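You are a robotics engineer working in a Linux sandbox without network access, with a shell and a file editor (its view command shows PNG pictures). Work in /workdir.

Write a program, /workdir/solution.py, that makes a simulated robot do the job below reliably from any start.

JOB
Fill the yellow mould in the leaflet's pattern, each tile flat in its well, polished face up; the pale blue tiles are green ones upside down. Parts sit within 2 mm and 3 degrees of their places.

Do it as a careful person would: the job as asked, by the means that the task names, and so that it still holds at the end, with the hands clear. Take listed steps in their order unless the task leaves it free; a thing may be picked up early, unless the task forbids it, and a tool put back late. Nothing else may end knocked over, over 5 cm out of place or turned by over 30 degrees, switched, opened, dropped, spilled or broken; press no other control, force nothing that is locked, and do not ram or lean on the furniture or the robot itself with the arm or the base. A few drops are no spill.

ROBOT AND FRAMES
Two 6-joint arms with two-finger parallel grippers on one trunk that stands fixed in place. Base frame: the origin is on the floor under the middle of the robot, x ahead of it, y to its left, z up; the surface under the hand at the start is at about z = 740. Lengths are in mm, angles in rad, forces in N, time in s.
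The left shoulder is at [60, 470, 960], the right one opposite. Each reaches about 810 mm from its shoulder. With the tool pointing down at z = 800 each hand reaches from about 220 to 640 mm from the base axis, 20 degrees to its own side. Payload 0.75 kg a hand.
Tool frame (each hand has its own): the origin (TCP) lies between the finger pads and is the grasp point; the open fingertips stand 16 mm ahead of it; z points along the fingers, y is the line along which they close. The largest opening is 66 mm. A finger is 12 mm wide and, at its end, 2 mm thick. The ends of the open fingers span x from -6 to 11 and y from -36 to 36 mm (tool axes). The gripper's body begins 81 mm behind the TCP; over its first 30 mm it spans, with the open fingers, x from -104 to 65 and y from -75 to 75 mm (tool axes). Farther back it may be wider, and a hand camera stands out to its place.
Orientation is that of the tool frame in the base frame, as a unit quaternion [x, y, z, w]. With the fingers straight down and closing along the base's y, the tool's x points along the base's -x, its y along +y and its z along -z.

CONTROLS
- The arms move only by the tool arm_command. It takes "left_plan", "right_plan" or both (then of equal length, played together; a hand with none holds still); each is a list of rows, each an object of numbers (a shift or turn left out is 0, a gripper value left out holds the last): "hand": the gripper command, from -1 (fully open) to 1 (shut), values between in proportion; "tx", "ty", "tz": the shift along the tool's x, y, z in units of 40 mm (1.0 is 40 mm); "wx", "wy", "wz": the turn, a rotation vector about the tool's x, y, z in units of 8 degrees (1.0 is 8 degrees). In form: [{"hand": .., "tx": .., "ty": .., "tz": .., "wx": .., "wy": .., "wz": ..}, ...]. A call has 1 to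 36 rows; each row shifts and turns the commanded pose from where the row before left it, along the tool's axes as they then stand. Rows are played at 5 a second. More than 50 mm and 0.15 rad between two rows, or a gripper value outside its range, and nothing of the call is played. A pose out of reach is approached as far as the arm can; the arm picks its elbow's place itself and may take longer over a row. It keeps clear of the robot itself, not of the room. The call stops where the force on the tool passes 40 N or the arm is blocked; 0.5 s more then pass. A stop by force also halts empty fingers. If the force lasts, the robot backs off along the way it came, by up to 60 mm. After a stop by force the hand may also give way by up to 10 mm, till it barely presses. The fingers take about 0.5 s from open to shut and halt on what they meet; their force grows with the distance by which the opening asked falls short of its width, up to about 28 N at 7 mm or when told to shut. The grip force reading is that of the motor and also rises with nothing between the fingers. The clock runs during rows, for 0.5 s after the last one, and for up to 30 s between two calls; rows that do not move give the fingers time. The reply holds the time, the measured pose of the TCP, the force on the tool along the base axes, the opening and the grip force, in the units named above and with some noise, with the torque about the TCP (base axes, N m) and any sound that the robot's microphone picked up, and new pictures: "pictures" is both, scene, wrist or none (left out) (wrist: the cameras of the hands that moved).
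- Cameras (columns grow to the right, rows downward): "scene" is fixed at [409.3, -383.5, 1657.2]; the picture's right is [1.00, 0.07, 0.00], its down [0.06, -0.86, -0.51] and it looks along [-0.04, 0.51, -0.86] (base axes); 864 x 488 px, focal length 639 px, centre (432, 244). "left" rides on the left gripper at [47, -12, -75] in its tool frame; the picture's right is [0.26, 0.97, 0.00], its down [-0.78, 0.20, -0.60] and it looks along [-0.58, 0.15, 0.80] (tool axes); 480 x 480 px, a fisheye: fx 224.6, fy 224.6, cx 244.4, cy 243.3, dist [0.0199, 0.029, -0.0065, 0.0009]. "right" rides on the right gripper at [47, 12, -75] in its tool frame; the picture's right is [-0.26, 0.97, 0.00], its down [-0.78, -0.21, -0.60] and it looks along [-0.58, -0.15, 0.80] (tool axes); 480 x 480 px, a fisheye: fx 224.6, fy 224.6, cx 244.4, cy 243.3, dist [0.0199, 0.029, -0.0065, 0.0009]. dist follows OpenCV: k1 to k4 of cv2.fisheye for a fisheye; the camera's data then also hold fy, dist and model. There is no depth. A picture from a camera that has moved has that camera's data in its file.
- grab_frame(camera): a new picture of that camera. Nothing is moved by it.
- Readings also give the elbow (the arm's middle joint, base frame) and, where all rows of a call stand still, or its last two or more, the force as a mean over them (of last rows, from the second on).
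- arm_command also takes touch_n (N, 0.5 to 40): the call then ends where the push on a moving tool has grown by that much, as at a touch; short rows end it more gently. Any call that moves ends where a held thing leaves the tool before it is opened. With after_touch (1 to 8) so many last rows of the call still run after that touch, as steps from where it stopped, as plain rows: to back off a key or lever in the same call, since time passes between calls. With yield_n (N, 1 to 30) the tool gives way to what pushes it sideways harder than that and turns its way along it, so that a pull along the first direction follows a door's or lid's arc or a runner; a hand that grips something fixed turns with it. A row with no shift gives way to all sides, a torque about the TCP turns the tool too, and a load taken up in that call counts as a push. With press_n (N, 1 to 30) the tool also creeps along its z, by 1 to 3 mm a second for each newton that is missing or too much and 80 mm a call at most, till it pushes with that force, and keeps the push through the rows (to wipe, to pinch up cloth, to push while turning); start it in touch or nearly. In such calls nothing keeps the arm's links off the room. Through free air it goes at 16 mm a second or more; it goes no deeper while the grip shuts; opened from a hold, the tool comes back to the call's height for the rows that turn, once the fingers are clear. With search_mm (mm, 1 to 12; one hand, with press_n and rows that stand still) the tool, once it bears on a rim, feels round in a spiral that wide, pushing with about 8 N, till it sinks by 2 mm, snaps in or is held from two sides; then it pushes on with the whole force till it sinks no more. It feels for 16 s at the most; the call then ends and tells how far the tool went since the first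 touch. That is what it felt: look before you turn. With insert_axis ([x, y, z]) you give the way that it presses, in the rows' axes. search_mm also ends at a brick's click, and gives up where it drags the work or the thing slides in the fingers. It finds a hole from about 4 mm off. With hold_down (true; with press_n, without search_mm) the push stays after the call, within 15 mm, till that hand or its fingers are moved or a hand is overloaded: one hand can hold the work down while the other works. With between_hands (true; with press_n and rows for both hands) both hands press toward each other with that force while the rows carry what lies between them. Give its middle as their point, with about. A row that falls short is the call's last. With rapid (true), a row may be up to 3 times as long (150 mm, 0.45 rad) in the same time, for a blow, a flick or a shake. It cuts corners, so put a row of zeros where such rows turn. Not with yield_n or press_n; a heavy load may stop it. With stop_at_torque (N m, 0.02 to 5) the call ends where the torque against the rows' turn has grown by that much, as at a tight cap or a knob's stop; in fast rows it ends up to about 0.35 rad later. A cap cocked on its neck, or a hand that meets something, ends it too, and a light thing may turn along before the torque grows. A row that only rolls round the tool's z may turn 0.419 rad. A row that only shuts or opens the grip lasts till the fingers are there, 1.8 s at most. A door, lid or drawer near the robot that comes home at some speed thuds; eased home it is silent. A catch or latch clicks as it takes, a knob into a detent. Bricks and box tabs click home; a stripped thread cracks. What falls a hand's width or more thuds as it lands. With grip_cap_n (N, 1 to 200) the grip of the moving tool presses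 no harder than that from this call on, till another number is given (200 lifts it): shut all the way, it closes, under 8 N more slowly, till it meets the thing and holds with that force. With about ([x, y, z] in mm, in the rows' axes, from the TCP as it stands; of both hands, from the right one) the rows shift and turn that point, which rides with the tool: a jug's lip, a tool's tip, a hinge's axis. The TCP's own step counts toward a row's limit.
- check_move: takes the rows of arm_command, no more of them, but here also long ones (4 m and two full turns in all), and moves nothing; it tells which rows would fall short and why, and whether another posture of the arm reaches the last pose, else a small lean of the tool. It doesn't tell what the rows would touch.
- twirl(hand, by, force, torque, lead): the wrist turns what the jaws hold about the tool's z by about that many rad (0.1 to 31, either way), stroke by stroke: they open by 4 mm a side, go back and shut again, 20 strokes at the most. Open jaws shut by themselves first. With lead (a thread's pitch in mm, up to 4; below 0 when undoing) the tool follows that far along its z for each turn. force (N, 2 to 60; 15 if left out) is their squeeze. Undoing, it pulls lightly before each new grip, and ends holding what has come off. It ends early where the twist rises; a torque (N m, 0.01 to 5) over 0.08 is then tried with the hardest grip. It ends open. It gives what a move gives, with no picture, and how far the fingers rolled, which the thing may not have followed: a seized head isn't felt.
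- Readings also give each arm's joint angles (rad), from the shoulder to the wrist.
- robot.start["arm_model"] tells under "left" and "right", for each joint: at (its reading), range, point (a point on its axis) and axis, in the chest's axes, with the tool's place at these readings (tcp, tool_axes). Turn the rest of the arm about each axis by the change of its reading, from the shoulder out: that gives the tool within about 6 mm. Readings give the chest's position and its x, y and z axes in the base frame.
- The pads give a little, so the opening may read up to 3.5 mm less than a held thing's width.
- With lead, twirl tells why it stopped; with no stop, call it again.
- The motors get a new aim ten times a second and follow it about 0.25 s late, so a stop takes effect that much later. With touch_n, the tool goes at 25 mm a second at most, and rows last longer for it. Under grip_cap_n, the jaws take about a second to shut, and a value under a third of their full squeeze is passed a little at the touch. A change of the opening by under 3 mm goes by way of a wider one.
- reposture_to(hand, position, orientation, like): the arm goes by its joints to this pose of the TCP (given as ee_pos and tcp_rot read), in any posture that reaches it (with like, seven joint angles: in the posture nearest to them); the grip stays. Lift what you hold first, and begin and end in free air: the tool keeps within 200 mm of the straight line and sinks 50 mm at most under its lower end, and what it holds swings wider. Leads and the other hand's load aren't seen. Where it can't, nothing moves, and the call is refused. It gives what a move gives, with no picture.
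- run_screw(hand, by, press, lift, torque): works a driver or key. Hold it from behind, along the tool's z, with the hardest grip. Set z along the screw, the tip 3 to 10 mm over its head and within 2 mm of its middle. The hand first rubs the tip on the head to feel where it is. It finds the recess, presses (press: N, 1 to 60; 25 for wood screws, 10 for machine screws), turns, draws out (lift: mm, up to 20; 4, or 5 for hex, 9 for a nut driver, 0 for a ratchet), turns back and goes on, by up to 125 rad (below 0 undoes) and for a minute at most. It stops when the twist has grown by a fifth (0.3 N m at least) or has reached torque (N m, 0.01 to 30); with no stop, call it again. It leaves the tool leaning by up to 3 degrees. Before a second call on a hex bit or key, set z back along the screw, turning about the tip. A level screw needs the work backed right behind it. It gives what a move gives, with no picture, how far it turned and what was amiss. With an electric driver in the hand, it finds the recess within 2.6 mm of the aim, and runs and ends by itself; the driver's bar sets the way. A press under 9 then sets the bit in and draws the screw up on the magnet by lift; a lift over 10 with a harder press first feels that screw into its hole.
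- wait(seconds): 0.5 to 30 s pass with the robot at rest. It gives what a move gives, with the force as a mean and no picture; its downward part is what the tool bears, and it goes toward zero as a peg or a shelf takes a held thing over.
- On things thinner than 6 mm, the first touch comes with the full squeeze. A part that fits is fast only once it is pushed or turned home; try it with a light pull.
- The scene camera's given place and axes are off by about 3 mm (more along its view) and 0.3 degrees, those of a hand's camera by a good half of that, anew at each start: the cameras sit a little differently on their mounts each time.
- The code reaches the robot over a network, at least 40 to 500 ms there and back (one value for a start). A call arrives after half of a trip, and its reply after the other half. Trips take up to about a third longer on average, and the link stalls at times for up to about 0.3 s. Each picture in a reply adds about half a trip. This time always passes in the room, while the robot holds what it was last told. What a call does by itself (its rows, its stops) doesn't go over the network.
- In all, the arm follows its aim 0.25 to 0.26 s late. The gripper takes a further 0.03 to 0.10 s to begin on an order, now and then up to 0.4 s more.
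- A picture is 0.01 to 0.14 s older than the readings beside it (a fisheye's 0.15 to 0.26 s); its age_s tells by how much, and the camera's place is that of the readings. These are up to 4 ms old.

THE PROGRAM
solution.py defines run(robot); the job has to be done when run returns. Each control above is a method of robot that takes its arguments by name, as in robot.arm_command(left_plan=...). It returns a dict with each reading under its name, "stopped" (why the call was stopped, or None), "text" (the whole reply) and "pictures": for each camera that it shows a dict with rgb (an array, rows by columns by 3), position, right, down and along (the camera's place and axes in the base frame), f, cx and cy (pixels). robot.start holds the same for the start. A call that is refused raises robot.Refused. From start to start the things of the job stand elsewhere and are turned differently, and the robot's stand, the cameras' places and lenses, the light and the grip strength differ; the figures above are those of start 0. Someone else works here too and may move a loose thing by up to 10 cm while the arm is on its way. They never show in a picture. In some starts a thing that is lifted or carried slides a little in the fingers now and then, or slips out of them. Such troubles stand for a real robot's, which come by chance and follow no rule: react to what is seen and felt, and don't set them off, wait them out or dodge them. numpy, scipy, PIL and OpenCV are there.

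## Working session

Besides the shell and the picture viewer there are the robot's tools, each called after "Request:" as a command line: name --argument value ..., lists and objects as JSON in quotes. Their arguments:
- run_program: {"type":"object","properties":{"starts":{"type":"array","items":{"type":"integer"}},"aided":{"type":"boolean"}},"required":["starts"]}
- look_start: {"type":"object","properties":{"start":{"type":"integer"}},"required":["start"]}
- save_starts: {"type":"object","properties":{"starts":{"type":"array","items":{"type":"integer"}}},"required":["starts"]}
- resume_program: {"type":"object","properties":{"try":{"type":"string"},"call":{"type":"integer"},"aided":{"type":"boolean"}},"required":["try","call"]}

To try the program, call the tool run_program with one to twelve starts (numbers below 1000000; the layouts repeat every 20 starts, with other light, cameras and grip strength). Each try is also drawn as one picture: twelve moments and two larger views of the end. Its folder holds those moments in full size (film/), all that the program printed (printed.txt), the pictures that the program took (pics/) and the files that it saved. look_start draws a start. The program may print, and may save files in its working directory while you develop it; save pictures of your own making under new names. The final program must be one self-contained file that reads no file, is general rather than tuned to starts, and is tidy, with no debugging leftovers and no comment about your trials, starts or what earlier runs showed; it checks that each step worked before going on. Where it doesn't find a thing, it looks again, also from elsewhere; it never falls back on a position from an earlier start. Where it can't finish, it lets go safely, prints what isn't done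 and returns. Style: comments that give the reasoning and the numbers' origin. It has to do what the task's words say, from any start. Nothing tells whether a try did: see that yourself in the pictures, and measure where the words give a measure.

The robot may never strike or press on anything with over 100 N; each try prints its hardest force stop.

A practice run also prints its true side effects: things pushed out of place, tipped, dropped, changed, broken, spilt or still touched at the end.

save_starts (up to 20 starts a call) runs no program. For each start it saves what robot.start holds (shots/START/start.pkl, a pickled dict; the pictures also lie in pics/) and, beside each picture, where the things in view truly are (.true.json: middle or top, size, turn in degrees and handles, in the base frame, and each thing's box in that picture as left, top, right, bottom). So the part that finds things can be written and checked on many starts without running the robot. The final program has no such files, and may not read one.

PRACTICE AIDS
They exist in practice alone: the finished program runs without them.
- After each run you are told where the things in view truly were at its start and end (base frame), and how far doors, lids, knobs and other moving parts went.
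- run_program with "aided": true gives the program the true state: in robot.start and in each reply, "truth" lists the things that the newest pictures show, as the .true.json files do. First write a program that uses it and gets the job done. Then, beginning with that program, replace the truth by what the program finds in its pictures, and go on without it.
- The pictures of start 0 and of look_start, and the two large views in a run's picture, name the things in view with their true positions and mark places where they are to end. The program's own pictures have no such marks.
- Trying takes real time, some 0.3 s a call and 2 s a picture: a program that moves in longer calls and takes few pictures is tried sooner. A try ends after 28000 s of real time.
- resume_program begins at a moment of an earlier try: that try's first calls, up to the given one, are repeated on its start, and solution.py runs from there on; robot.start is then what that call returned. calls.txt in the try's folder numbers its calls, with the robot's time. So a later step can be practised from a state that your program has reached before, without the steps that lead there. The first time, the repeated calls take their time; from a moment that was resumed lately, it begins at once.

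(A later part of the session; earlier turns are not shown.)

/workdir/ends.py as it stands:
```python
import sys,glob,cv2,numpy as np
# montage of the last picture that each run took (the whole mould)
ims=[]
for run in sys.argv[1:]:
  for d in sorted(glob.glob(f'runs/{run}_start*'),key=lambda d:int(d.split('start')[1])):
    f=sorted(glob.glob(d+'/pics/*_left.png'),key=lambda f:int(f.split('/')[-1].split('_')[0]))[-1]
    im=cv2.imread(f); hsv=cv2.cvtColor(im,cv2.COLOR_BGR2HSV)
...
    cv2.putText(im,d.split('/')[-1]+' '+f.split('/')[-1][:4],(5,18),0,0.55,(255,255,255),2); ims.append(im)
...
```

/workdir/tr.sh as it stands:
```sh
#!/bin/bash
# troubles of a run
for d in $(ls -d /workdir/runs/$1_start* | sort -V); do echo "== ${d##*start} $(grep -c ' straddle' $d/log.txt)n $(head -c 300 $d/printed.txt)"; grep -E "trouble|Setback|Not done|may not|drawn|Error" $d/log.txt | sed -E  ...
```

Request:
run_program --starts '[108,112,113,114,116,117,118,119,120,124,161,163]'

```text
start 108: the program ran to its end; ended at 1349 s after 632 calls; force stops 0; side effects: none; picture: runs/026_start108/film.png
truly, at the start (base frame, mm): sample mould middle [400.0, 115.0, 744.0], turned 164.0 degrees; red mosaic tile middle [500.0, 412.0, 760.0], turned -89.0 degrees; green mosaic tile middle [260.0, 409.0, 760.0], turned -88.0 degrees; green mosaic tile middle [470.0, -103.0, 760.0], turned -97.0 degrees; cream mosaic tile middle [420.0, 499.0, 760.0], turned -92.0 degrees; green mosaic tile middle [260.0, 498.0, 760.0], turned -95.0 degrees; red mosaic tile middle [550.0, -115.0, 760.0], turned -93.0 degrees; cream mosaic tile middle [340.0, 497.0, 760.0], turned -89.0 degrees; green mosaic tile middle [420.0, 411.0, 760.0], turned -88.0 degrees; green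 mosaic tile middle [301.0, -174.0, 760.0], turned -96.0 degrees; cream mosaic tile middle [391.0, -94.0, 760.0], turned -95.0 degrees; red mosaic tile middle [340.0, 410.0, 760.0], turned -86.0 degrees; green mosaic tile middle [381.0, -181.0, 760.0], turned -98.0 degrees; cream mosaic tile middle [500.0, 499.0, 760.0], turned -90.0 degrees; green mosaic tile middle [311.0, -87.0, 760.0], turned -94.0 degrees; green mosaic tile middle [460.0, -190.0, 760.0], turned -96.0 degrees
truly, at the end (base frame, mm): sample mould middle [388.0, 138.0, 744.0], turned 164.0 degrees; red mosaic tile middle [357.0, 120.0, 747.0], turned -106.0 degrees; green mosaic tile middle [342.0, 71.0, 747.0], turned -106.0 degrees; green mosaic tile middle [307.0, 135.0, 747.0], turned -16.0 degrees; cream mosaic tile middle [370.0, 169.0, 747.0], turned -106.0 degrees; green mosaic tile middle [384.0, 218.0, 747.0], turned 164.0 degrees; red mosaic tile middle [293.0, 85.0, 747.0], turned -16.0 degrees; cream mosaic tile middle [335.0, 232.0, 747.0], turned -106.0 degrees; green mosaic tile middle [469.0, 141.0, 747.0], turned -106.0 degrees; green mosaic tile middle [321.0, 184.0, 747.0], turned -106.0 degrees; cream mosaic tile middle [440.0, 43.0, 747.0], turned 164.0 degrees; red mosaic tile middle [483.0, 190.0, 747.0], turned -106.0 degrees; green mosaic tile middle [391.0, 57.0, 747.0], turned 164.0 degrees; cream mosaic tile middle [405.0, 105.0, 747.0], turned -106.0 degrees; green mosaic tile middle [455.0, 92.0, 747.0], turned -106.0 degrees; green mosaic tile middle [434.0, 204.0, 747.0], turned -16.0 degrees

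start 112: the program ran to its end; ended at 1091 s after 558 calls; force stops 0; side effects: none; picture: runs/026_start112/film.png
truly, at the start (base frame, mm): sample mould middle [427.0, 233.0, 744.0], turned 3.0 degrees; red mosaic tile middle [548.0, 419.0, 760.0], turned -98.0 degrees; green mosaic tile middle [310.0, 452.0, 760.0], turned -97.0 degrees; green mosaic tile middle [468.0, -35.0, 760.0], turned -88.0 degrees; cream mosaic tile middle [482.0, 517.0, 760.0], turned -101.0 degrees; green mosaic tile middle [324.0, 540.0, 760.0], turned -104.0 degrees; red mosaic tile middle [548.0, -34.0, 760.0], turned -84.0 degrees; cream mosaic tile middle [403.0, 527.0, 760.0], turned -97.0 degrees; green mosaic tile middle [468.0, 430.0, 760.0], turned -97.0 degrees; green mosaic tile middle [311.0, -130.0, 760.0], turned -87.0 degrees; cream mosaic tile middle [388.0, -37.0, 760.0], turned -86.0 degrees; red mosaic tile middle [389.0, 441.0, 760.0], turned -95.0 degrees; green mosaic tile middle [391.0, -126.0, 760.0], turned -89.0 degrees; cream mosaic tile middle [561.0, 505.0, 760.0], turned -99.0 degrees; green mosaic tile middle [308.0, -43.0, 760.0], turned -85.0 degrees; green mosaic tile middle [471.0, -122.0, 760.0], turned -87.0 degrees
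truly, at the end (base frame, mm): sample mould middle [403.0, 248.0, 744.0], turned 1.0 degrees; red mosaic tile middle [428.0, 273.0, 747.0], turned -89.0 degrees; green mosaic tile middle [480.0, 223.0, 747.0], turned -89.0 degrees; green mosaic tile middle [429.0, 171.0, 747.0], turned -179.0 degrees; cream mosaic tile middle [325.0, 323.0, 747.0], turned -90.0 degrees; green mosaic tile middle [427.0, 324.0, 747.0], turned -89.0 degrees; red mosaic tile middle [378.0, 221.0, 747.0], turned 91.0 degrees; cream mosaic tile middle [429.0, 222.0, 747.0], turned -89.0 degrees; green mosaic tile middle [379.0, 170.0, 747.0], turned -179.0 degrees; green mosaic tile middle [326.0, 272.0, 747.0], turned -89.0 degrees; cream mosaic tile middle [481.0, 172.0, 747.0], turned 0.0 degrees; red mosaic tile middle [327.0, 170.0, 747.0], turned -179.0 degrees; green mosaic tile middle [376.0, 323.0, 747.0], turned 1.0 degrees; cream mosaic tile middle [377.0, 272.0, 747.0], turned -89.0 degrees; green mosaic tile middle [327.0, 221.0, 747.0], turned -89.0 degrees; green mosaic tile middle [479.0, 273.0, 747.0], turned 1.0 degrees

start 113: the program ran to its end; ended at 897 s after 516 calls; force stops 0; side effects: none; picture: runs/026_start113/film.png
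truly, at the start (base frame, mm): sample mould middle [486.0, 206.0, 744.0], turned 25.0 degrees; red mosaic tile middle [636.0, 440.0, 760.0], turned -95.0 degrees; green mosaic tile middle [397.0, 463.0, 760.0], turned -94.0 degrees; green mosaic tile middle [501.0, -18.0, 760.0], turned -87.0 degrees; cream mosaic tile middle [566.0, 535.0, 760.0], turned -98.0 degrees; green mosaic tile middle [407.0, 551.0, 760.0], turned -101.0 degrees; red mosaic tile middle [581.0, -15.0, 760.0], turned -82.0 degrees; cream mosaic tile middle [486.0, 542.0, 760.0], turned -95.0 degrees; green mosaic tile middle [557.0, 448.0, 760.0], turned -94.0 degrees; green mosaic tile middle [348.0, -117.0, 760.0], turned -86.0 degrees; cream mosaic tile middle [422.0, -23.0, 760.0], turned -84.0 degrees; red mosaic tile middle [477.0, 456.0, 760.0], turned -93.0 degrees; green mosaic tile middle [427.0, -111.0, 760.0], turned -88.0 degrees; cream mosaic tile middle [645.0, 527.0, 760.0], turned -97.0 degrees; green mosaic tile middle [342.0, -30.0, 760.0], turned -84.0 degrees; green mosaic tile middle [507.0, -106.0, 760.0], turned -85.0 degrees
truly, at the end (base frame, mm): sample mould middle [469.0, 212.0, 744.0], turned 25.0 degrees; red mosaic tile middle [432.0, 111.0, 747.0], turned -156.0 degrees; green mosaic tile middle [529.0, 267.0, 747.0], turned -155.0 degrees; green mosaic tile middle [411.0, 157.0, 747.0], turned 115.0 degrees; cream mosaic tile middle [436.0, 225.0, 747.0], turned -155.0 degrees; green mosaic tile middle [479.0, 132.0, 747.0], turned -156.0 degrees; red mosaic tile middle [483.0, 246.0, 747.0], turned -65.0 degrees; cream mosaic tile middle [368.0, 250.0, 747.0], turned -155.0 degrees; green mosaic tile middle [525.0, 153.0, 747.0], turned -155.0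 degrees; green mosaic tile middle [415.0, 271.0, 747.0], turned -155.0 degrees; cream mosaic tile middle [571.0, 174.0, 747.0], turned -65.0 degrees; red mosaic tile middle [508.0, 313.0, 747.0], turned -65.0 degrees; green mosaic tile middle [461.0, 292.0, 747.0], turned 115.0 degrees; cream mosaic tile middle [504.0, 199.0, 747.0], turned -156.0 degrees; green mosaic tile middle [390.0, 203.0, 747.0], turned -155.0 degrees; green mosaic tile middle [550.0, 220.0, 747.0], turned -66.0 degrees

start 114: the program ran to its end; ended at 1025 s after 491 calls; force stops 0; side effects: none; picture: runs/026_start114/film.png
truly, at the start (base frame, mm): sample mould middle [400.0, 224.0, 744.0], turned 178.0 degrees; red mosaic tile middle [478.0, 425.0, 760.0], turned -88.0 degrees; green mosaic tile middle [238.0, 419.0, 760.0], turned -87.0 degrees; green mosaic tile middle [445.0, -32.0, 760.0], turned -100.0 degrees; cream mosaic tile middle [397.0, 511.0, 760.0], turned -91.0 degrees; green mosaic tile middle [237.0, 508.0, 760.0], turned -94.0 degrees; red mosaic tile middle [524.0, -47.0, 760.0], turned -95.0 degrees; cream mosaic tile middle [317.0, 508.0, 760.0], turned -88.0 degrees; green mosaic tile middle [398.0, 423.0, 760.0], turned -88.0 degrees; green mosaic tile middle [273.0, -95.0, 760.0], turned -98.0 degrees; cream mosaic tile middle [366.0, -19.0, 760.0], turned -97.0 degrees; red mosaic tile middle [318.0, 422.0, 760.0], turned -86.0 degrees; green mosaic tile middle [352.0, -106.0, 760.0], turned -101.0 degrees; cream mosaic tile middle [477.0, 512.0, 760.0], turned -90.0 degrees; green mosaic tile middle [287.0, -9.0, 760.0], turned -97.0 degrees; green mosaic tile middle [431.0, -119.0, 760.0], turned -98.0 degrees
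truly, at the end (base frame, mm): sample mould middle [383.0, 234.0, 744.0], turned 175.0 degrees; red mosaic tile middle [356.0, 211.0, 747.0], turned -95.0 degrees; green mosaic tile middle [365.0, 313.0, 747.0], turned -95.0 degrees; green mosaic tile middle [462.0, 253.0, 747.0], turned -95.0 degrees; cream mosaic tile middle [452.0, 152.0, 747.0], turned -95.0 degrees; green mosaic tile middle [351.0, 160.0, 747.0], turned 175.0 degrees; red mosaic tile middle [411.0, 258.0, 747.0], turned -95.0 degrees; cream mosaic tile middle [406.0, 207.0, 747.0], turned -95.0 degrees; green mosaic tile middle [402.0, 156.0, 747.0], turned -95.0 degrees; green mosaic tile middle [457.0, 202.0, 747.0], turned -95.0 degrees; cream mosaic tile middle [360.0, 262.0, 747.0], turned -5.0 degrees; red mosaic tile middle [466.0, 304.0, 747.0], turned -95.0 degrees; green mosaic tile middle [309.0, 267.0, 747.0], turned 175.0 degrees; cream mosaic tile middle [314.0, 317.0, 747.0], turned -95.0 degrees; green mosaic tile middle [415.0, 308.0, 747.0], turned -95.0 degrees; green mosaic tile middle [305.0, 216.0, 747.0], turned -5.0 degrees

start 116: the program ran to its end; ended at 911 s after 516 calls; force stops 0; side effects: none; picture: runs/026_start116/film.png
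truly, at the start (base frame, mm): sample mould middle [422.0, 198.0, 744.0], turned -98.0 degrees; red mosaic tile middle [542.0, 393.0, 760.0], turned -88.0 degrees; green mosaic tile middle [302.0, 386.0, 760.0], turned -87.0 degrees; green mosaic tile middle [507.0, -71.0, 760.0], turned -104.0 degrees; cream mosaic tile middle [461.0, 479.0, 760.0], turned -91.0 degrees; green mosaic tile middle [301.0, 475.0, 760.0], turned -94.0 degrees; red mosaic tile middle [584.0, -92.0, 760.0], turned -99.0 degrees; cream mosaic tile middle [381.0, 475.0, 760.0], turned -88.0 degrees; green mosaic tile middle [462.0, 391.0, 760.0], turned -87.0 degrees; green mosaic tile middle [331.0, -122.0, 760.0], turned -102.0 degrees; cream mosaic tile middle [429.0, -53.0, 760.0], turned -101.0 degrees; red mosaic tile middle [382.0, 389.0, 760.0], turned -85.0 degrees; green mosaic tile middle [409.0, -139.0, 760.0], turned -105.0 degrees; cream mosaic tile middle [541.0, 480.0, 760.0], turned -89.0 degrees; green mosaic tile middle [351.0, -37.0, 760.0], turned -101.0 degrees; green mosaic tile middle [487.0, -157.0, 760.0], turned -102.0 degrees
truly, at the end (base frame, mm): sample mould middle [406.0, 211.0, 744.0], turned -98.0 degrees; red mosaic tile middle [319.0, 146.0, 747.0], turned 172.0 degrees; green mosaic tile middle [326.0, 196.0, 747.0], turned -98.0 degrees; green mosaic tile middle [370.0, 139.0, 747.0], turned -98.0 degrees; cream mosaic tile middle [471.0, 125.0, 747.0], turned -98.0 degrees; green mosaic tile middle [391.0, 290.0, 747.0], turned -98.0 degrees; red mosaic tile middle [377.0, 189.0, 747.0], turned -8.0 degrees; cream mosaic tile middle [428.0, 182.0, 747.0], turned -98.0 degrees; green mosaic tile middle [442.0, 283.0, 747.0], turned -98.0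 degrees; green mosaic tile middle [333.0, 247.0, 747.0], turned -98.0 degrees; cream mosaic tile middle [384.0, 239.0, 747.0], turned -99.0 degrees; red mosaic tile middle [492.0, 275.0, 747.0], turned -98.0 degrees; green mosaic tile middle [421.0, 132.0, 747.0], turned -98.0 degrees; cream mosaic tile middle [341.0, 297.0, 747.0], turned -98.0 degrees; green mosaic tile middle [478.0, 175.0, 747.0], turned -98.0 degrees; green mosaic tile middle [485.0, 225.0, 747.0], turned -98.0 degrees

start 117: the program ran to its end; ended at 896 s after 502 calls; force stops 0; side effects: none; picture: runs/026_start117/film.png
truly, at the start (base frame, mm): sample mould middle [403.0, 102.0, 744.0], turned -87.0 degrees; red mosaic tile middle [543.0, 285.0, 760.0], turned -93.0 degrees; green mosaic tile middle [303.0, 299.0, 760.0], turned -92.0 degrees; green mosaic tile middle [472.0, -220.0, 760.0], turned -104.0 degrees; cream mosaic tile middle [469.0, 377.0, 760.0], turned -96.0 degrees; green mosaic tile middle [309.0, 388.0, 760.0], turned -99.0 degrees; red mosaic tile middle [549.0, -241.0, 760.0], turned -99.0 degrees; cream mosaic tile middle [389.0, 381.0, 760.0], turned -93.0 degrees; green mosaic tile middle [463.0, 290.0, 760.0], turned -92.0 degrees; green mosaic tile middle [296.0, -271.0, 760.0], turned -102.0 degrees; cream mosaic tile middle [394.0, -202.0, 760.0], turned -101.0 degrees; red mosaic tile middle [383.0, 295.0, 760.0], turned -90.0 degrees; green mosaic tile middle [374.0, -288.0, 760.0], turned -105.0 degrees; cream mosaic tile middle [549.0, 372.0, 760.0], turned -95.0 degrees; green mosaic tile middle [316.0, -185.0, 760.0], turned -101.0 degrees; green mosaic tile middle [452.0, -306.0, 760.0], turned -102.0 degrees
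truly, at the end (base frame, mm): sample mould middle [389.0, 119.0, 744.0], turned -87.0 degrees; red mosaic tile middle [461.0, 198.0, 747.0], turned -87.0 degrees; green mosaic tile middle [360.0, 194.0, 747.0], turned -177.0 degrees; green mosaic tile middle [466.0, 97.0, 747.0], turned -177.0 degrees; cream mosaic tile middle [308.0, 191.0, 747.0], turned -177.0 degrees; green mosaic tile middle [411.0, 196.0, 747.0], turned -87.0 degrees; red mosaic tile middle [316.0, 39.0, 747.0], turned 3.0 degrees; cream mosaic tile middle [362.0, 143.0, 747.0], turned -177.0 degrees; green mosaic tile middle [311.0, 140.0, 747.0], turned -177.0 degrees; green mosaic tile middle [418.0, 44.0, 747.0], turned -177.0 degrees; cream mosaic tile middle [469.0, 46.0, 747.0], turned -87.0 degrees; red mosaic tile middle [413.0, 145.0, 747.0], turned -177.0 degrees; green mosaic tile middle [314.0, 89.0, 747.0], turned -177.0 degrees; cream mosaic tile middle [416.0, 94.0, 747.0], turned -177.0 degrees; green mosaic tile middle [464.0, 147.0, 747.0], turned -87.0 degrees; green mosaic tile middle [367.0, 41.0, 747.0], turned -177.0 degrees

start 118: the program ran to its end; ended at 1012 s after 511 calls; force stops 0; side effects: none; picture: runs/026_start118/film.png
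truly, at the start (base frame, mm): sample mould middle [346.0, 148.0, 744.0], turned -104.0 degrees; red mosaic tile middle [477.0, 395.0, 760.0], turned -95.0 degrees; green mosaic tile middle [238.0, 416.0, 760.0], turned -94.0 degrees; green mosaic tile middle [392.0, -87.0, 760.0], turned -87.0 degrees; cream mosaic tile middle [406.0, 489.0, 760.0], turned -98.0 degrees; green mosaic tile middle [247.0, 504.0, 760.0], turned -100.0 degrees; red mosaic tile middle [472.0, -83.0, 760.0], turned -82.0 degrees; cream mosaic tile middle [327.0, 495.0, 760.0], turned -94.0 degrees; green mosaic tile middle [398.0, 402.0, 760.0], turned -94.0 degrees; green mosaic tile middle [239.0, -188.0, 760.0], turned -85.0 degrees; cream mosaic tile middle [313.0, -92.0, 760.0], turned -84.0 degrees; red mosaic tile middle [318.0, 409.0, 760.0], turned -92.0 degrees; green mosaic tile middle [319.0, -180.0, 760.0], turned -88.0 degrees; cream mosaic tile middle [486.0, 482.0, 760.0], turned -96.0 degrees; green mosaic tile middle [233.0, -100.0, 760.0], turned -83.0 degrees; green mosaic tile middle [399.0, -174.0, 760.0], turned -85.0 degrees
truly, at the end (base frame, mm): sample mould middle [375.0, 162.0, 744.0], turned -105.0 degrees; red mosaic tile middle [281.0, 107.0, 747.0], turned 165.0 degrees; green mosaic tile middle [331.0, 94.0, 747.0], turned -105.0 degrees; green mosaic tile middle [455.0, 167.0, 747.0], turned -105.0 degrees; cream mosaic tile middle [357.0, 193.0, 747.0], turned -105.0 degrees; green mosaic tile middle [294.0, 157.0, 747.0], turned -105.0 degrees; red mosaic tile middle [468.0, 216.0, 747.0], turned -15.0 degrees; cream mosaic tile middle [320.0, 255.0, 747.0], turned -105.0 degrees; green mosaic tile middle [419.0, 229.0, 747.0], turned -105.0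 degrees; green mosaic tile middle [370.0, 242.0, 747.0], turned 165.0 degrees; cream mosaic tile middle [429.0, 68.0, 747.0], turned -15.0 degrees; red mosaic tile middle [406.0, 180.0, 747.0], turned -105.0 degrees; green mosaic tile middle [380.0, 81.0, 747.0], turned 166.0 degrees; cream mosaic tile middle [393.0, 131.0, 747.0], turned -105.0 degrees; green mosaic tile middle [307.0, 206.0, 747.0], turned 165.0 degrees; green mosaic tile middle [442.0, 118.0, 747.0], turned -15.0 degrees

start 119: the program ran to its end; ended at 1141 s after 544 calls; force stops 0; side effects: none; picture: runs/026_start119/film.png
truly, at the start (base frame, mm): sample mould middle [431.0, 146.0, 744.0], turned -84.0 degrees; red mosaic tile middle [547.0, 377.0, 760.0], turned -84.0 degrees; green mosaic tile middle [308.0, 353.0, 760.0], turned -83.0 degrees; green mosaic tile middle [442.0, -47.0, 760.0], turned -89.0 degrees; cream mosaic tile middle [459.0, 456.0, 760.0], turned -87.0 degrees; green mosaic tile middle [300.0, 442.0, 760.0], turned -90.0 degrees; red mosaic tile middle [522.0, -46.0, 760.0], turned -84.0 degrees; cream mosaic tile middle [380.0, 448.0, 760.0], turned -84.0 degrees; green mosaic tile middle [467.0, 369.0, 760.0], turned -83.0 degrees; green mosaic tile middle [285.0, -142.0, 760.0], turned -87.0 degrees; cream mosaic tile middle [362.0, -49.0, 760.0], turned -86.0 degrees; red mosaic tile middle [387.0, 361.0, 760.0], turned -81.0 degrees; green mosaic tile middle [365.0, -138.0, 760.0], turned -90.0 degrees; cream mosaic tile middle [539.0, 464.0, 760.0], turned -86.0 degrees; green mosaic tile middle [282.0, -54.0, 760.0], turned -86.0 degrees; green mosaic tile middle [445.0, -135.0, 760.0], turned -87.0 degrees
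truly, at the end (base frame, mm): sample mould middle [407.0, 159.0, 744.0], turned -82.0 degrees; red mosaic tile middle [472.0, 246.0, 747.0], turned -82.0 degrees; green mosaic tile middle [480.0, 195.0, 747.0], turned -82.0 degrees; green mosaic tile middle [487.0, 144.0, 747.0], turned -172.0 degrees; cream mosaic tile middle [437.0, 137.0, 747.0], turned -172.0 degrees; green mosaic tile middle [393.0, 80.0, 747.0], turned -172.0 degrees; red mosaic tile middle [342.0, 74.0, 747.0], turned -82.0 degrees; cream mosaic tile middle [379.0, 181.0, 747.0], turned -172.0 degrees; green mosaic tile middle [422.0, 239.0, 747.0], turned -82.0 degrees; green mosaic tile middle [372.0, 232.0, 747.0], turned -172.0 degrees; cream mosaic tile middle [494.0, 94.0, 747.0], turned 8.0 degrees; red mosaic tile middle [386.0, 131.0, 747.0], turned -172.0 degrees; green mosaic tile middle [329.0, 174.0, 747.0], turned 8.0 degrees; cream mosaic tile middle [321.0, 225.0, 747.0], turned -173.0 degrees; green mosaic tile middle [443.0, 87.0, 747.0], turned -172.0 degrees; green mosaic tile middle [335.0, 124.0, 747.0], turned -82.0 degrees

start 120: the program ran to its end; ended at 979 s after 540 calls; force stops 0; side effects: none; picture: runs/026_start120/film.png
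truly, at the start (base frame, mm): sample mould middle [412.0, 215.0, 744.0], turned 7.0 degrees; red mosaic tile middle [588.0, 492.0, 760.0], turned -76.0 degrees; green mosaic tile middle [355.0, 435.0, 760.0], turned -75.0 degrees; green mosaic tile middle [493.0, -27.0, 760.0], turned -99.0 degrees; cream mosaic tile middle [491.0, 558.0, 760.0], turned -79.0 degrees; green mosaic tile middle [335.0, 522.0, 760.0], turned -82.0 degrees; red mosaic tile middle [572.0, -41.0, 760.0], turned -94.0 degrees; cream mosaic tile middle [413.0, 539.0, 760.0], turned -76.0 degrees; green mosaic tile middle [510.0, 473.0, 760.0], turned -75.0 degrees; green mosaic tile middle [322.0, -93.0, 760.0], turned -97.0 degrees; cream mosaic tile middle [414.0, -16.0, 760.0], turned -96.0 degrees; red mosaic tile middle [432.0, 454.0, 760.0], turned -74.0 degrees; green mosaic tile middle [401.0, -103.0, 760.0], turned -100.0 degrees; cream mosaic tile middle [569.0, 576.0, 760.0], turned -78.0 degrees; green mosaic tile middle [334.0, -6.0, 760.0], turned -96.0 degrees; green mosaic tile middle [481.0, -114.0, 760.0], turned -97.0 degrees
truly, at the end (base frame, mm): sample mould middle [403.0, 220.0, 744.0], turned 8.0 degrees; red mosaic tile middle [380.0, 191.0, 747.0], turned -172.0 degrees; green mosaic tile middle [323.0, 235.0, 747.0], turned -172.0 degrees; green mosaic tile middle [418.0, 299.0, 747.0], turned -83.0 degrees; cream mosaic tile middle [317.0, 286.0, 747.0], turned -82.0 degrees; green mosaic tile middle [438.0, 148.0, 747.0], turned -172.0 degrees; red mosaic tile middle [337.0, 134.0, 747.0], turned -82.0 degrees; cream mosaic tile middle [431.0, 198.0, 747.0], turned -82.0 degrees; green mosaic tile middle [482.0, 205.0, 747.0], turned -82.0 degrees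; green mosaic tile middle [367.0, 292.0, 747.0], turned -82.0 degrees; cream mosaic tile middle [488.0, 154.0, 747.0], turned 8.0 degrees; red mosaic tile middle [424.0, 249.0, 747.0], turned -82.0 degrees; green mosaic tile middle [387.0, 141.0, 747.0], turned -173.0 degrees; cream mosaic tile middle [374.0, 242.0, 747.0], turned -82.0 degrees; green mosaic tile middle [330.0, 185.0, 747.0], turned -172.0 degrees; green mosaic tile middle [475.0, 255.0, 747.0], turned -82.0 degrees

start 124: the program ran to its end; ended at 863 s after 488 calls; force stops 0; side effects: none; picture: runs/026_start124/film.png
truly, at the start (base frame, mm): sample mould middle [428.0, 104.0, 744.0], turned 86.0 degrees; red mosaic tile middle [540.0, 331.0, 760.0], turned -99.0 degrees; green mosaic tile middle [303.0, 369.0, 760.0], turned -98.0 degrees; green mosaic tile middle [412.0, -112.0, 760.0], turned -87.0 degrees; cream mosaic tile middle [476.0, 430.0, 760.0], turned -102.0 degrees; green mosaic tile middle [318.0, 456.0, 760.0], turned -104.0 degrees; red mosaic tile middle [492.0, -109.0, 760.0], turned -82.0 degrees; cream mosaic tile middle [397.0, 442.0, 760.0], turned -98.0 degrees; green mosaic tile middle [461.0, 343.0, 760.0], turned -98.0 degrees; green mosaic tile middle [258.0, -212.0, 760.0], turned -85.0 degrees; cream mosaic tile middle [332.0, -117.0, 760.0], turned -84.0 degrees; red mosaic tile middle [382.0, 356.0, 760.0], turned -96.0 degrees; green mosaic tile middle [338.0, -205.0, 760.0], turned -88.0 degrees; cream mosaic tile middle [555.0, 417.0, 760.0], turned -100.0 degrees; green mosaic tile middle [252.0, -125.0, 760.0], turned -84.0 degrees; green mosaic tile middle [418.0, -200.0, 760.0], turned -85.0 degrees
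truly, at the end (base frame, mm): sample mould middle [418.0, 116.0, 744.0], turned 86.0 degrees; red mosaic tile middle [500.0, 187.0, 747.0], turned -94.0 degrees; green mosaic tile middle [438.0, 38.0, 747.0], turned 176.0 degrees; green mosaic tile middle [492.0, 86.0, 747.0], turned 86.0 degrees; cream mosaic tile middle [441.0, 89.0, 747.0], turned -94.0 degrees; green mosaic tile middle [496.0, 136.0, 747.0], turned -94.0 degrees; red mosaic tile middle [445.0, 140.0, 747.0], turned -4.0 degrees; cream mosaic tile middle [347.0, 198.0, 747.0], turned -94.0 degrees; green mosaic tile middle [448.0, 191.0, 747.0], turned -94.0 degrees; green mosaic tile middle [343.0, 147.0, 747.0], turned 86.0 degrees; cream mosaic tile middle [489.0, 34.0, 747.0], turned -4.0 degrees; red mosaic tile middle [391.0, 93.0, 747.0], turned 176.0 degrees; green mosaic tile middle [387.0, 42.0, 747.0], turned 176.0 degrees; cream mosaic tile middle [394.0, 144.0, 747.0], turned -94.0 degrees; green mosaic tile middle [340.0, 96.0, 747.0], turned 86.0 degrees; green mosaic tile middle [398.0, 195.0, 747.0], turned -4.0 degrees

start 161: the program ran to its end; ended at 1135 s after 601 calls; force stops 0; side effects: none; picture: runs/026_start161/film.png
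truly, at the start (base frame, mm): sample mould middle [488.0, 98.0, 744.0], turned 98.0 degrees; red mosaic tile middle [537.0, 339.0, 760.0], turned -95.0 degrees; green mosaic tile middle [298.0, 361.0, 760.0], turned -94.0 degrees; green mosaic tile middle [506.0, -111.0, 760.0], turned -90.0 degrees; cream mosaic tile middle [466.0, 434.0, 760.0], turned -98.0 degrees; green mosaic tile middle [307.0, 449.0, 760.0], turned -101.0 degrees; red mosaic tile middle [586.0, -111.0, 760.0], turned -85.0 degrees; cream mosaic tile middle [386.0, 440.0, 760.0], turned -94.0 degrees; green mosaic tile middle [457.0, 346.0, 760.0], turned -94.0 degrees; green mosaic tile middle [348.0, -203.0, 760.0], turned -88.0 degrees; cream mosaic tile middle [426.0, -112.0, 760.0], turned -87.0 degrees; red mosaic tile middle [377.0, 354.0, 760.0], turned -92.0 degrees; green mosaic tile middle [428.0, -200.0, 760.0], turned -91.0 degrees; cream mosaic tile middle [545.0, 426.0, 760.0], turned -96.0 degrees; green mosaic tile middle [346.0, -116.0, 760.0], turned -86.0 degrees; green mosaic tile middle [508.0, -198.0, 760.0], turned -88.0 degrees
truly, at the end (base frame, mm): sample mould middle [484.0, 124.0, 744.0], turned 98.0 degrees; red mosaic tile middle [505.0, 153.0, 747.0], turned -172.0 degrees; green mosaic tile middle [448.0, 197.0, 747.0], turned -172.0 degrees; green mosaic tile middle [520.0, 52.0, 747.0], turned 98.0 degrees; cream mosaic tile middle [455.0, 146.0, 747.0], turned -172.0 degrees; green mosaic tile middle [411.0, 89.0, 747.0], turned -172.0 degrees; red mosaic tile middle [462.0, 96.0, 747.0], turned 98.0 degrees; cream mosaic tile middle [397.0, 190.0, 747.0], turned -172.0 degrees; green mosaic tile middle [556.0, 160.0, 747.0], turned -82.0 degrees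; green mosaic tile middle [404.0, 139.0, 747.0], turned 98.0 degrees; cream mosaic tile middle [570.0, 59.0, 747.0], turned -82.0 degrees; red mosaic tile middle [549.0, 210.0, 747.0], turned -82.0 degrees; green mosaic tile middle [563.0, 109.0, 747.0], turned -82.0 degrees; cream mosaic tile middle [513.0, 102.0, 747.0], turned -172.0 degrees; green mosaic tile middle [498.0, 203.0, 747.0], turned -82.0 degrees; green mosaic tile middle [469.0, 45.0, 747.0], turned 8.0 degrees

start 163: the program ran to its end; ended at 1006 s after 622 calls; force stops 0; side effects: none; picture: runs/026_start163/film.png
truly, at the start (base frame, mm): sample mould middle [547.0, 121.0, 744.0], turned 44.0 degrees; red mosaic tile middle [659.0, 353.0, 760.0], turned -92.0 degrees; green mosaic tile middle [419.0, 360.0, 760.0], turned -90.0 degrees; green mosaic tile middle [543.0, -143.0, 760.0], turned -85.0 degrees; cream mosaic tile middle [583.0, 443.0, 760.0], turned -95.0 degrees; green mosaic tile middle [423.0, 449.0, 760.0], turned -97.0 degrees; red mosaic tile middle [623.0, -137.0, 760.0], turned -80.0 degrees; cream mosaic tile middle [503.0, 444.0, 760.0], turned -91.0 degrees; green mosaic tile middle [579.0, 355.0, 760.0], turned -91.0 degrees; green mosaic tile middle [394.0, -249.0, 760.0], turned -83.0 degrees; cream mosaic tile middle [464.0, -151.0, 760.0], turned -82.0 degrees; red mosaic tile middle [499.0, 358.0, 760.0], turned -89.0 degrees; green mosaic tile middle [473.0, -239.0, 760.0], turned -86.0 degrees; cream mosaic tile middle [663.0, 440.0, 760.0], turned -93.0 degrees; green mosaic tile middle [384.0, -162.0, 760.0], turned -82.0 degrees; green mosaic tile middle [553.0, -230.0, 760.0], turned -83.0 degrees
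truly, at the end (base frame, mm): sample mould middle [540.0, 113.0, 744.0], turned 43.0 degrees; red mosaic tile middle [541.0, 149.0, 747.0], turned -137.0 degrees; green mosaic tile middle [614.0, 147.0, 747.0], turned -137.0 degrees; green mosaic tile middle [469.0, 151.0, 747.0], turned 133.0 degrees; cream mosaic tile middle [504.0, 114.0, 747.0], turned -137.0 degrees; green mosaic tile middle [578.0, 184.0, 747.0], turned -137.0 degrees; red mosaic tile middle [539.0, 77.0, 747.0], turned -47.0 degrees; cream mosaic tile middle [432.0, 116.0, 747.0], turned -137.0 degrees; green mosaic tile middle [467.0, 80.0, 747.0], turned -137.0 degrees; green mosaic tile middle [506.0, 186.0, 747.0], turned 133.0 degrees; cream mosaic tile middle [577.0, 112.0, 747.0], turned -47.0 degrees; red mosaic tile middle [543.0, 221.0, 747.0], turned -137.0 degrees; green mosaic tile middle [502.0, 42.0, 747.0], turned -47.0 degrees; cream mosaic tile middle [648.0, 110.0, 747.0], turned -137.0 degrees; green mosaic tile middle [574.0, 40.0, 747.0], turned 133.0 degrees; green mosaic tile middle [611.0, 75.0, 747.0], turned -47.0 degrees
```

```bash
cd /workdir; rm -rf src_026; cp -r src src_026; ./tr.sh 026; grep -h "is left" runs/026*/log.txt; python3 ends.py 026; python3 -c "
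import cv2; im=cv2.imread('v/ends.png'); cv2.imwrite('v/ends.png',cv2.resize(im,None,fx=.7,fy=.7,interpolation=cv2.INTER_AREA))"
```

```text
== 108 2n 
[ 15 50] the tile isn't seen
[ 37 106] the mould isn't seen
[ 219 510] (right hand): the held thing left the tool
[ 434 951] (left hand): the held thing left the tool
[ 505 1097] (right hand): the held thing left the tool
== 112 2n 
== 113 0n 
== 114 0n 
== 116 0n 
== 117 2n 
[ 29 70] the tile isn't seen
== 118 1n 
[ 30 56] drawn [31.4 -6.2 0.0] [ 0.0 0.0 -1.8]
[ 104 266] the tile isn't seen
== 119 0n 
[ 263 589] the tile isn't seen
== 120 0n 
[ 129 266] (left hand): the held thing left the tool
[ 430 792] (right hand): the held thing left the tool
== 124 0n 
== 161 4n 
[ 33 60] drawn [-81.1 45.0 0.0] [ 0.0 0.0 -0.0]
[ 42 90] (right hand): the held thing left the tool
[ 131 278] (right hand): the held thing left the tool
[ 461 885] (right hand): the held thing left the tool
== 163 2n 
[ 34 59] drawn [-64.4 21.7 0.0] [ 0.0 0.0 -0.4]
[ 187 337] the tile isn't seen
```

View /workdir/v/ends.png

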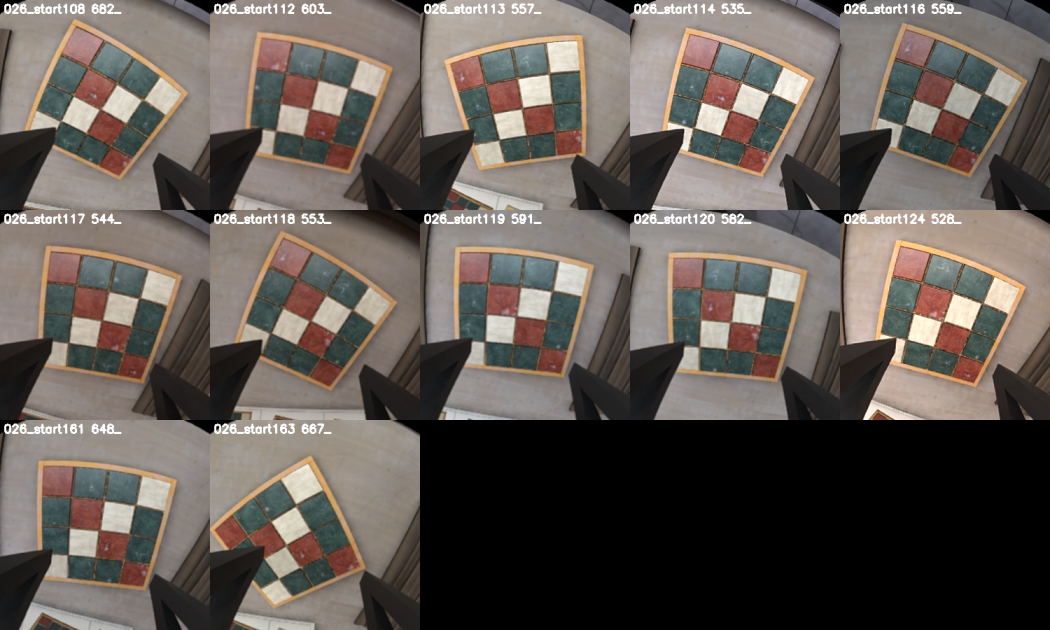

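```bash
cd /workdir && ls && cat build.py && cat ends.py && cat tr.sh && wc -l src/*.py && diff -r src src_026 && echo same
```

```text
base.py
build.py
dev.py
e1.py
e2.py
e3.py
e4.py
e5.py
e6.py
e7.py
e8.py
e9.py
ed.py
ends.py
kin0.py
lg.sh
mont.py
o1.txt
o2.txt
p1.py
pics
pl.py
racks.pkl
runs
rv.py
shots
sm.py
solution.py
sq.py
src
src_012
src_014
src_016
src_017
src_018
src_019
src_022
src_023
src_025
src_026
start0
t1.py
t10.py
t11.py
t12.py
t13.py
t14.py
t15.py
t16.py
t17.py
t18.py
t19.py
t2.py
t20.py
t21.py
t22.py
t23.py
t24.py
t25.py
t26.py
t27.py
t28.py
t29.py
t3.py
t30.py
t31.py
t32.py
t33.py
t34.py
t35.py
t36.py
t37.py
t38.py
t39.py
t4.py
t40.py
t41.py
t42.py
t43.py
t44.py
t45.py
t46.py
t47.py
t48.py
t49.py
t5.py
t50.py
t51.py
t52.py
t53.py
t54.py
t55.py
t56.py
t57.py
t58.py
t59.py
t6.py
t60.py
t61.py
t62.py
t63.py
t64.py
t65.py
t66.py
t67.py
t68.py
t69.py
t7.py
t70.py
t71.py
t72.py
t73.py
t74.py
t75.py
t76.py
t77.py
t78.py
t79.py
t8.py
t80.py
t81.py
t82.py
t83.py
t84.py
t85.py
t86.py
t9.py
tr.sh
truth.py
v
vis0.py
vs.py
x_log.py
import sys,glob
parts=sorted(glob.glob('src/[a-y]_*.py'))+sys.argv[1:]
open('solution.py','w').write(''.join(open(p).read() for p in parts))
import sys,glob,cv2,numpy as np
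# montage of the last picture that each run took (the whole mould)
ims=[]
for run in sys.argv[1:]:
  for d in sorted(glob.glob(f'runs/{run}_start*'),key=lambda d:int(d.split('start')[1])):
    f=sorted(glob.glob(d+'/pics/*_left.png'),key=lambda f:int(f.split('/')[-1].split('_')[0]))[-1]
    im=cv2.imread(f); hsv=cv2.cvtColor(im,cv2.COLOR_BGR2HSV)
    im=cv2.resize(im[0:290,100:390],(300,300),interpolation=cv2.INTER_CUBIC)
    cv2.putText(im,d.split('/')[-1]+' '+f.split('/')[-1][:4],(5,18),0,0.55,(255,255,255),2); ims.append(im)
while len(ims)%5: ims.append(ims[0]*0)
cv2.imwrite('v/ends.png',np.vstack([np.hstack(ims[i:i+5]) for i in range(0,len(ims),5)]))
#!/bin/bash
# troubles of a run
for d in $(ls -d /workdir/runs/$1_start* | sort -V); do echo "== ${d##*start} $(grep -c ' straddle' $d/log.txt)n $(head -c 300 $d/printed.txt)"; grep -E "trouble|Setback|Not done|may not|drawn|Error" $d/log.txt | sed -E 's/stopped in row [0-9]+ //; s/; the commanded.*//; s/(trouble|Setback): //; s/ +/ /g; s/\(the readings.*//' | cut -c1-110; done
  143 src/a_geom.py
  415 src/b_vision.py
  279 src/c_arm.py
  296 src/d_bench.py
  643 src/e_job.py
 1776 total
same
```

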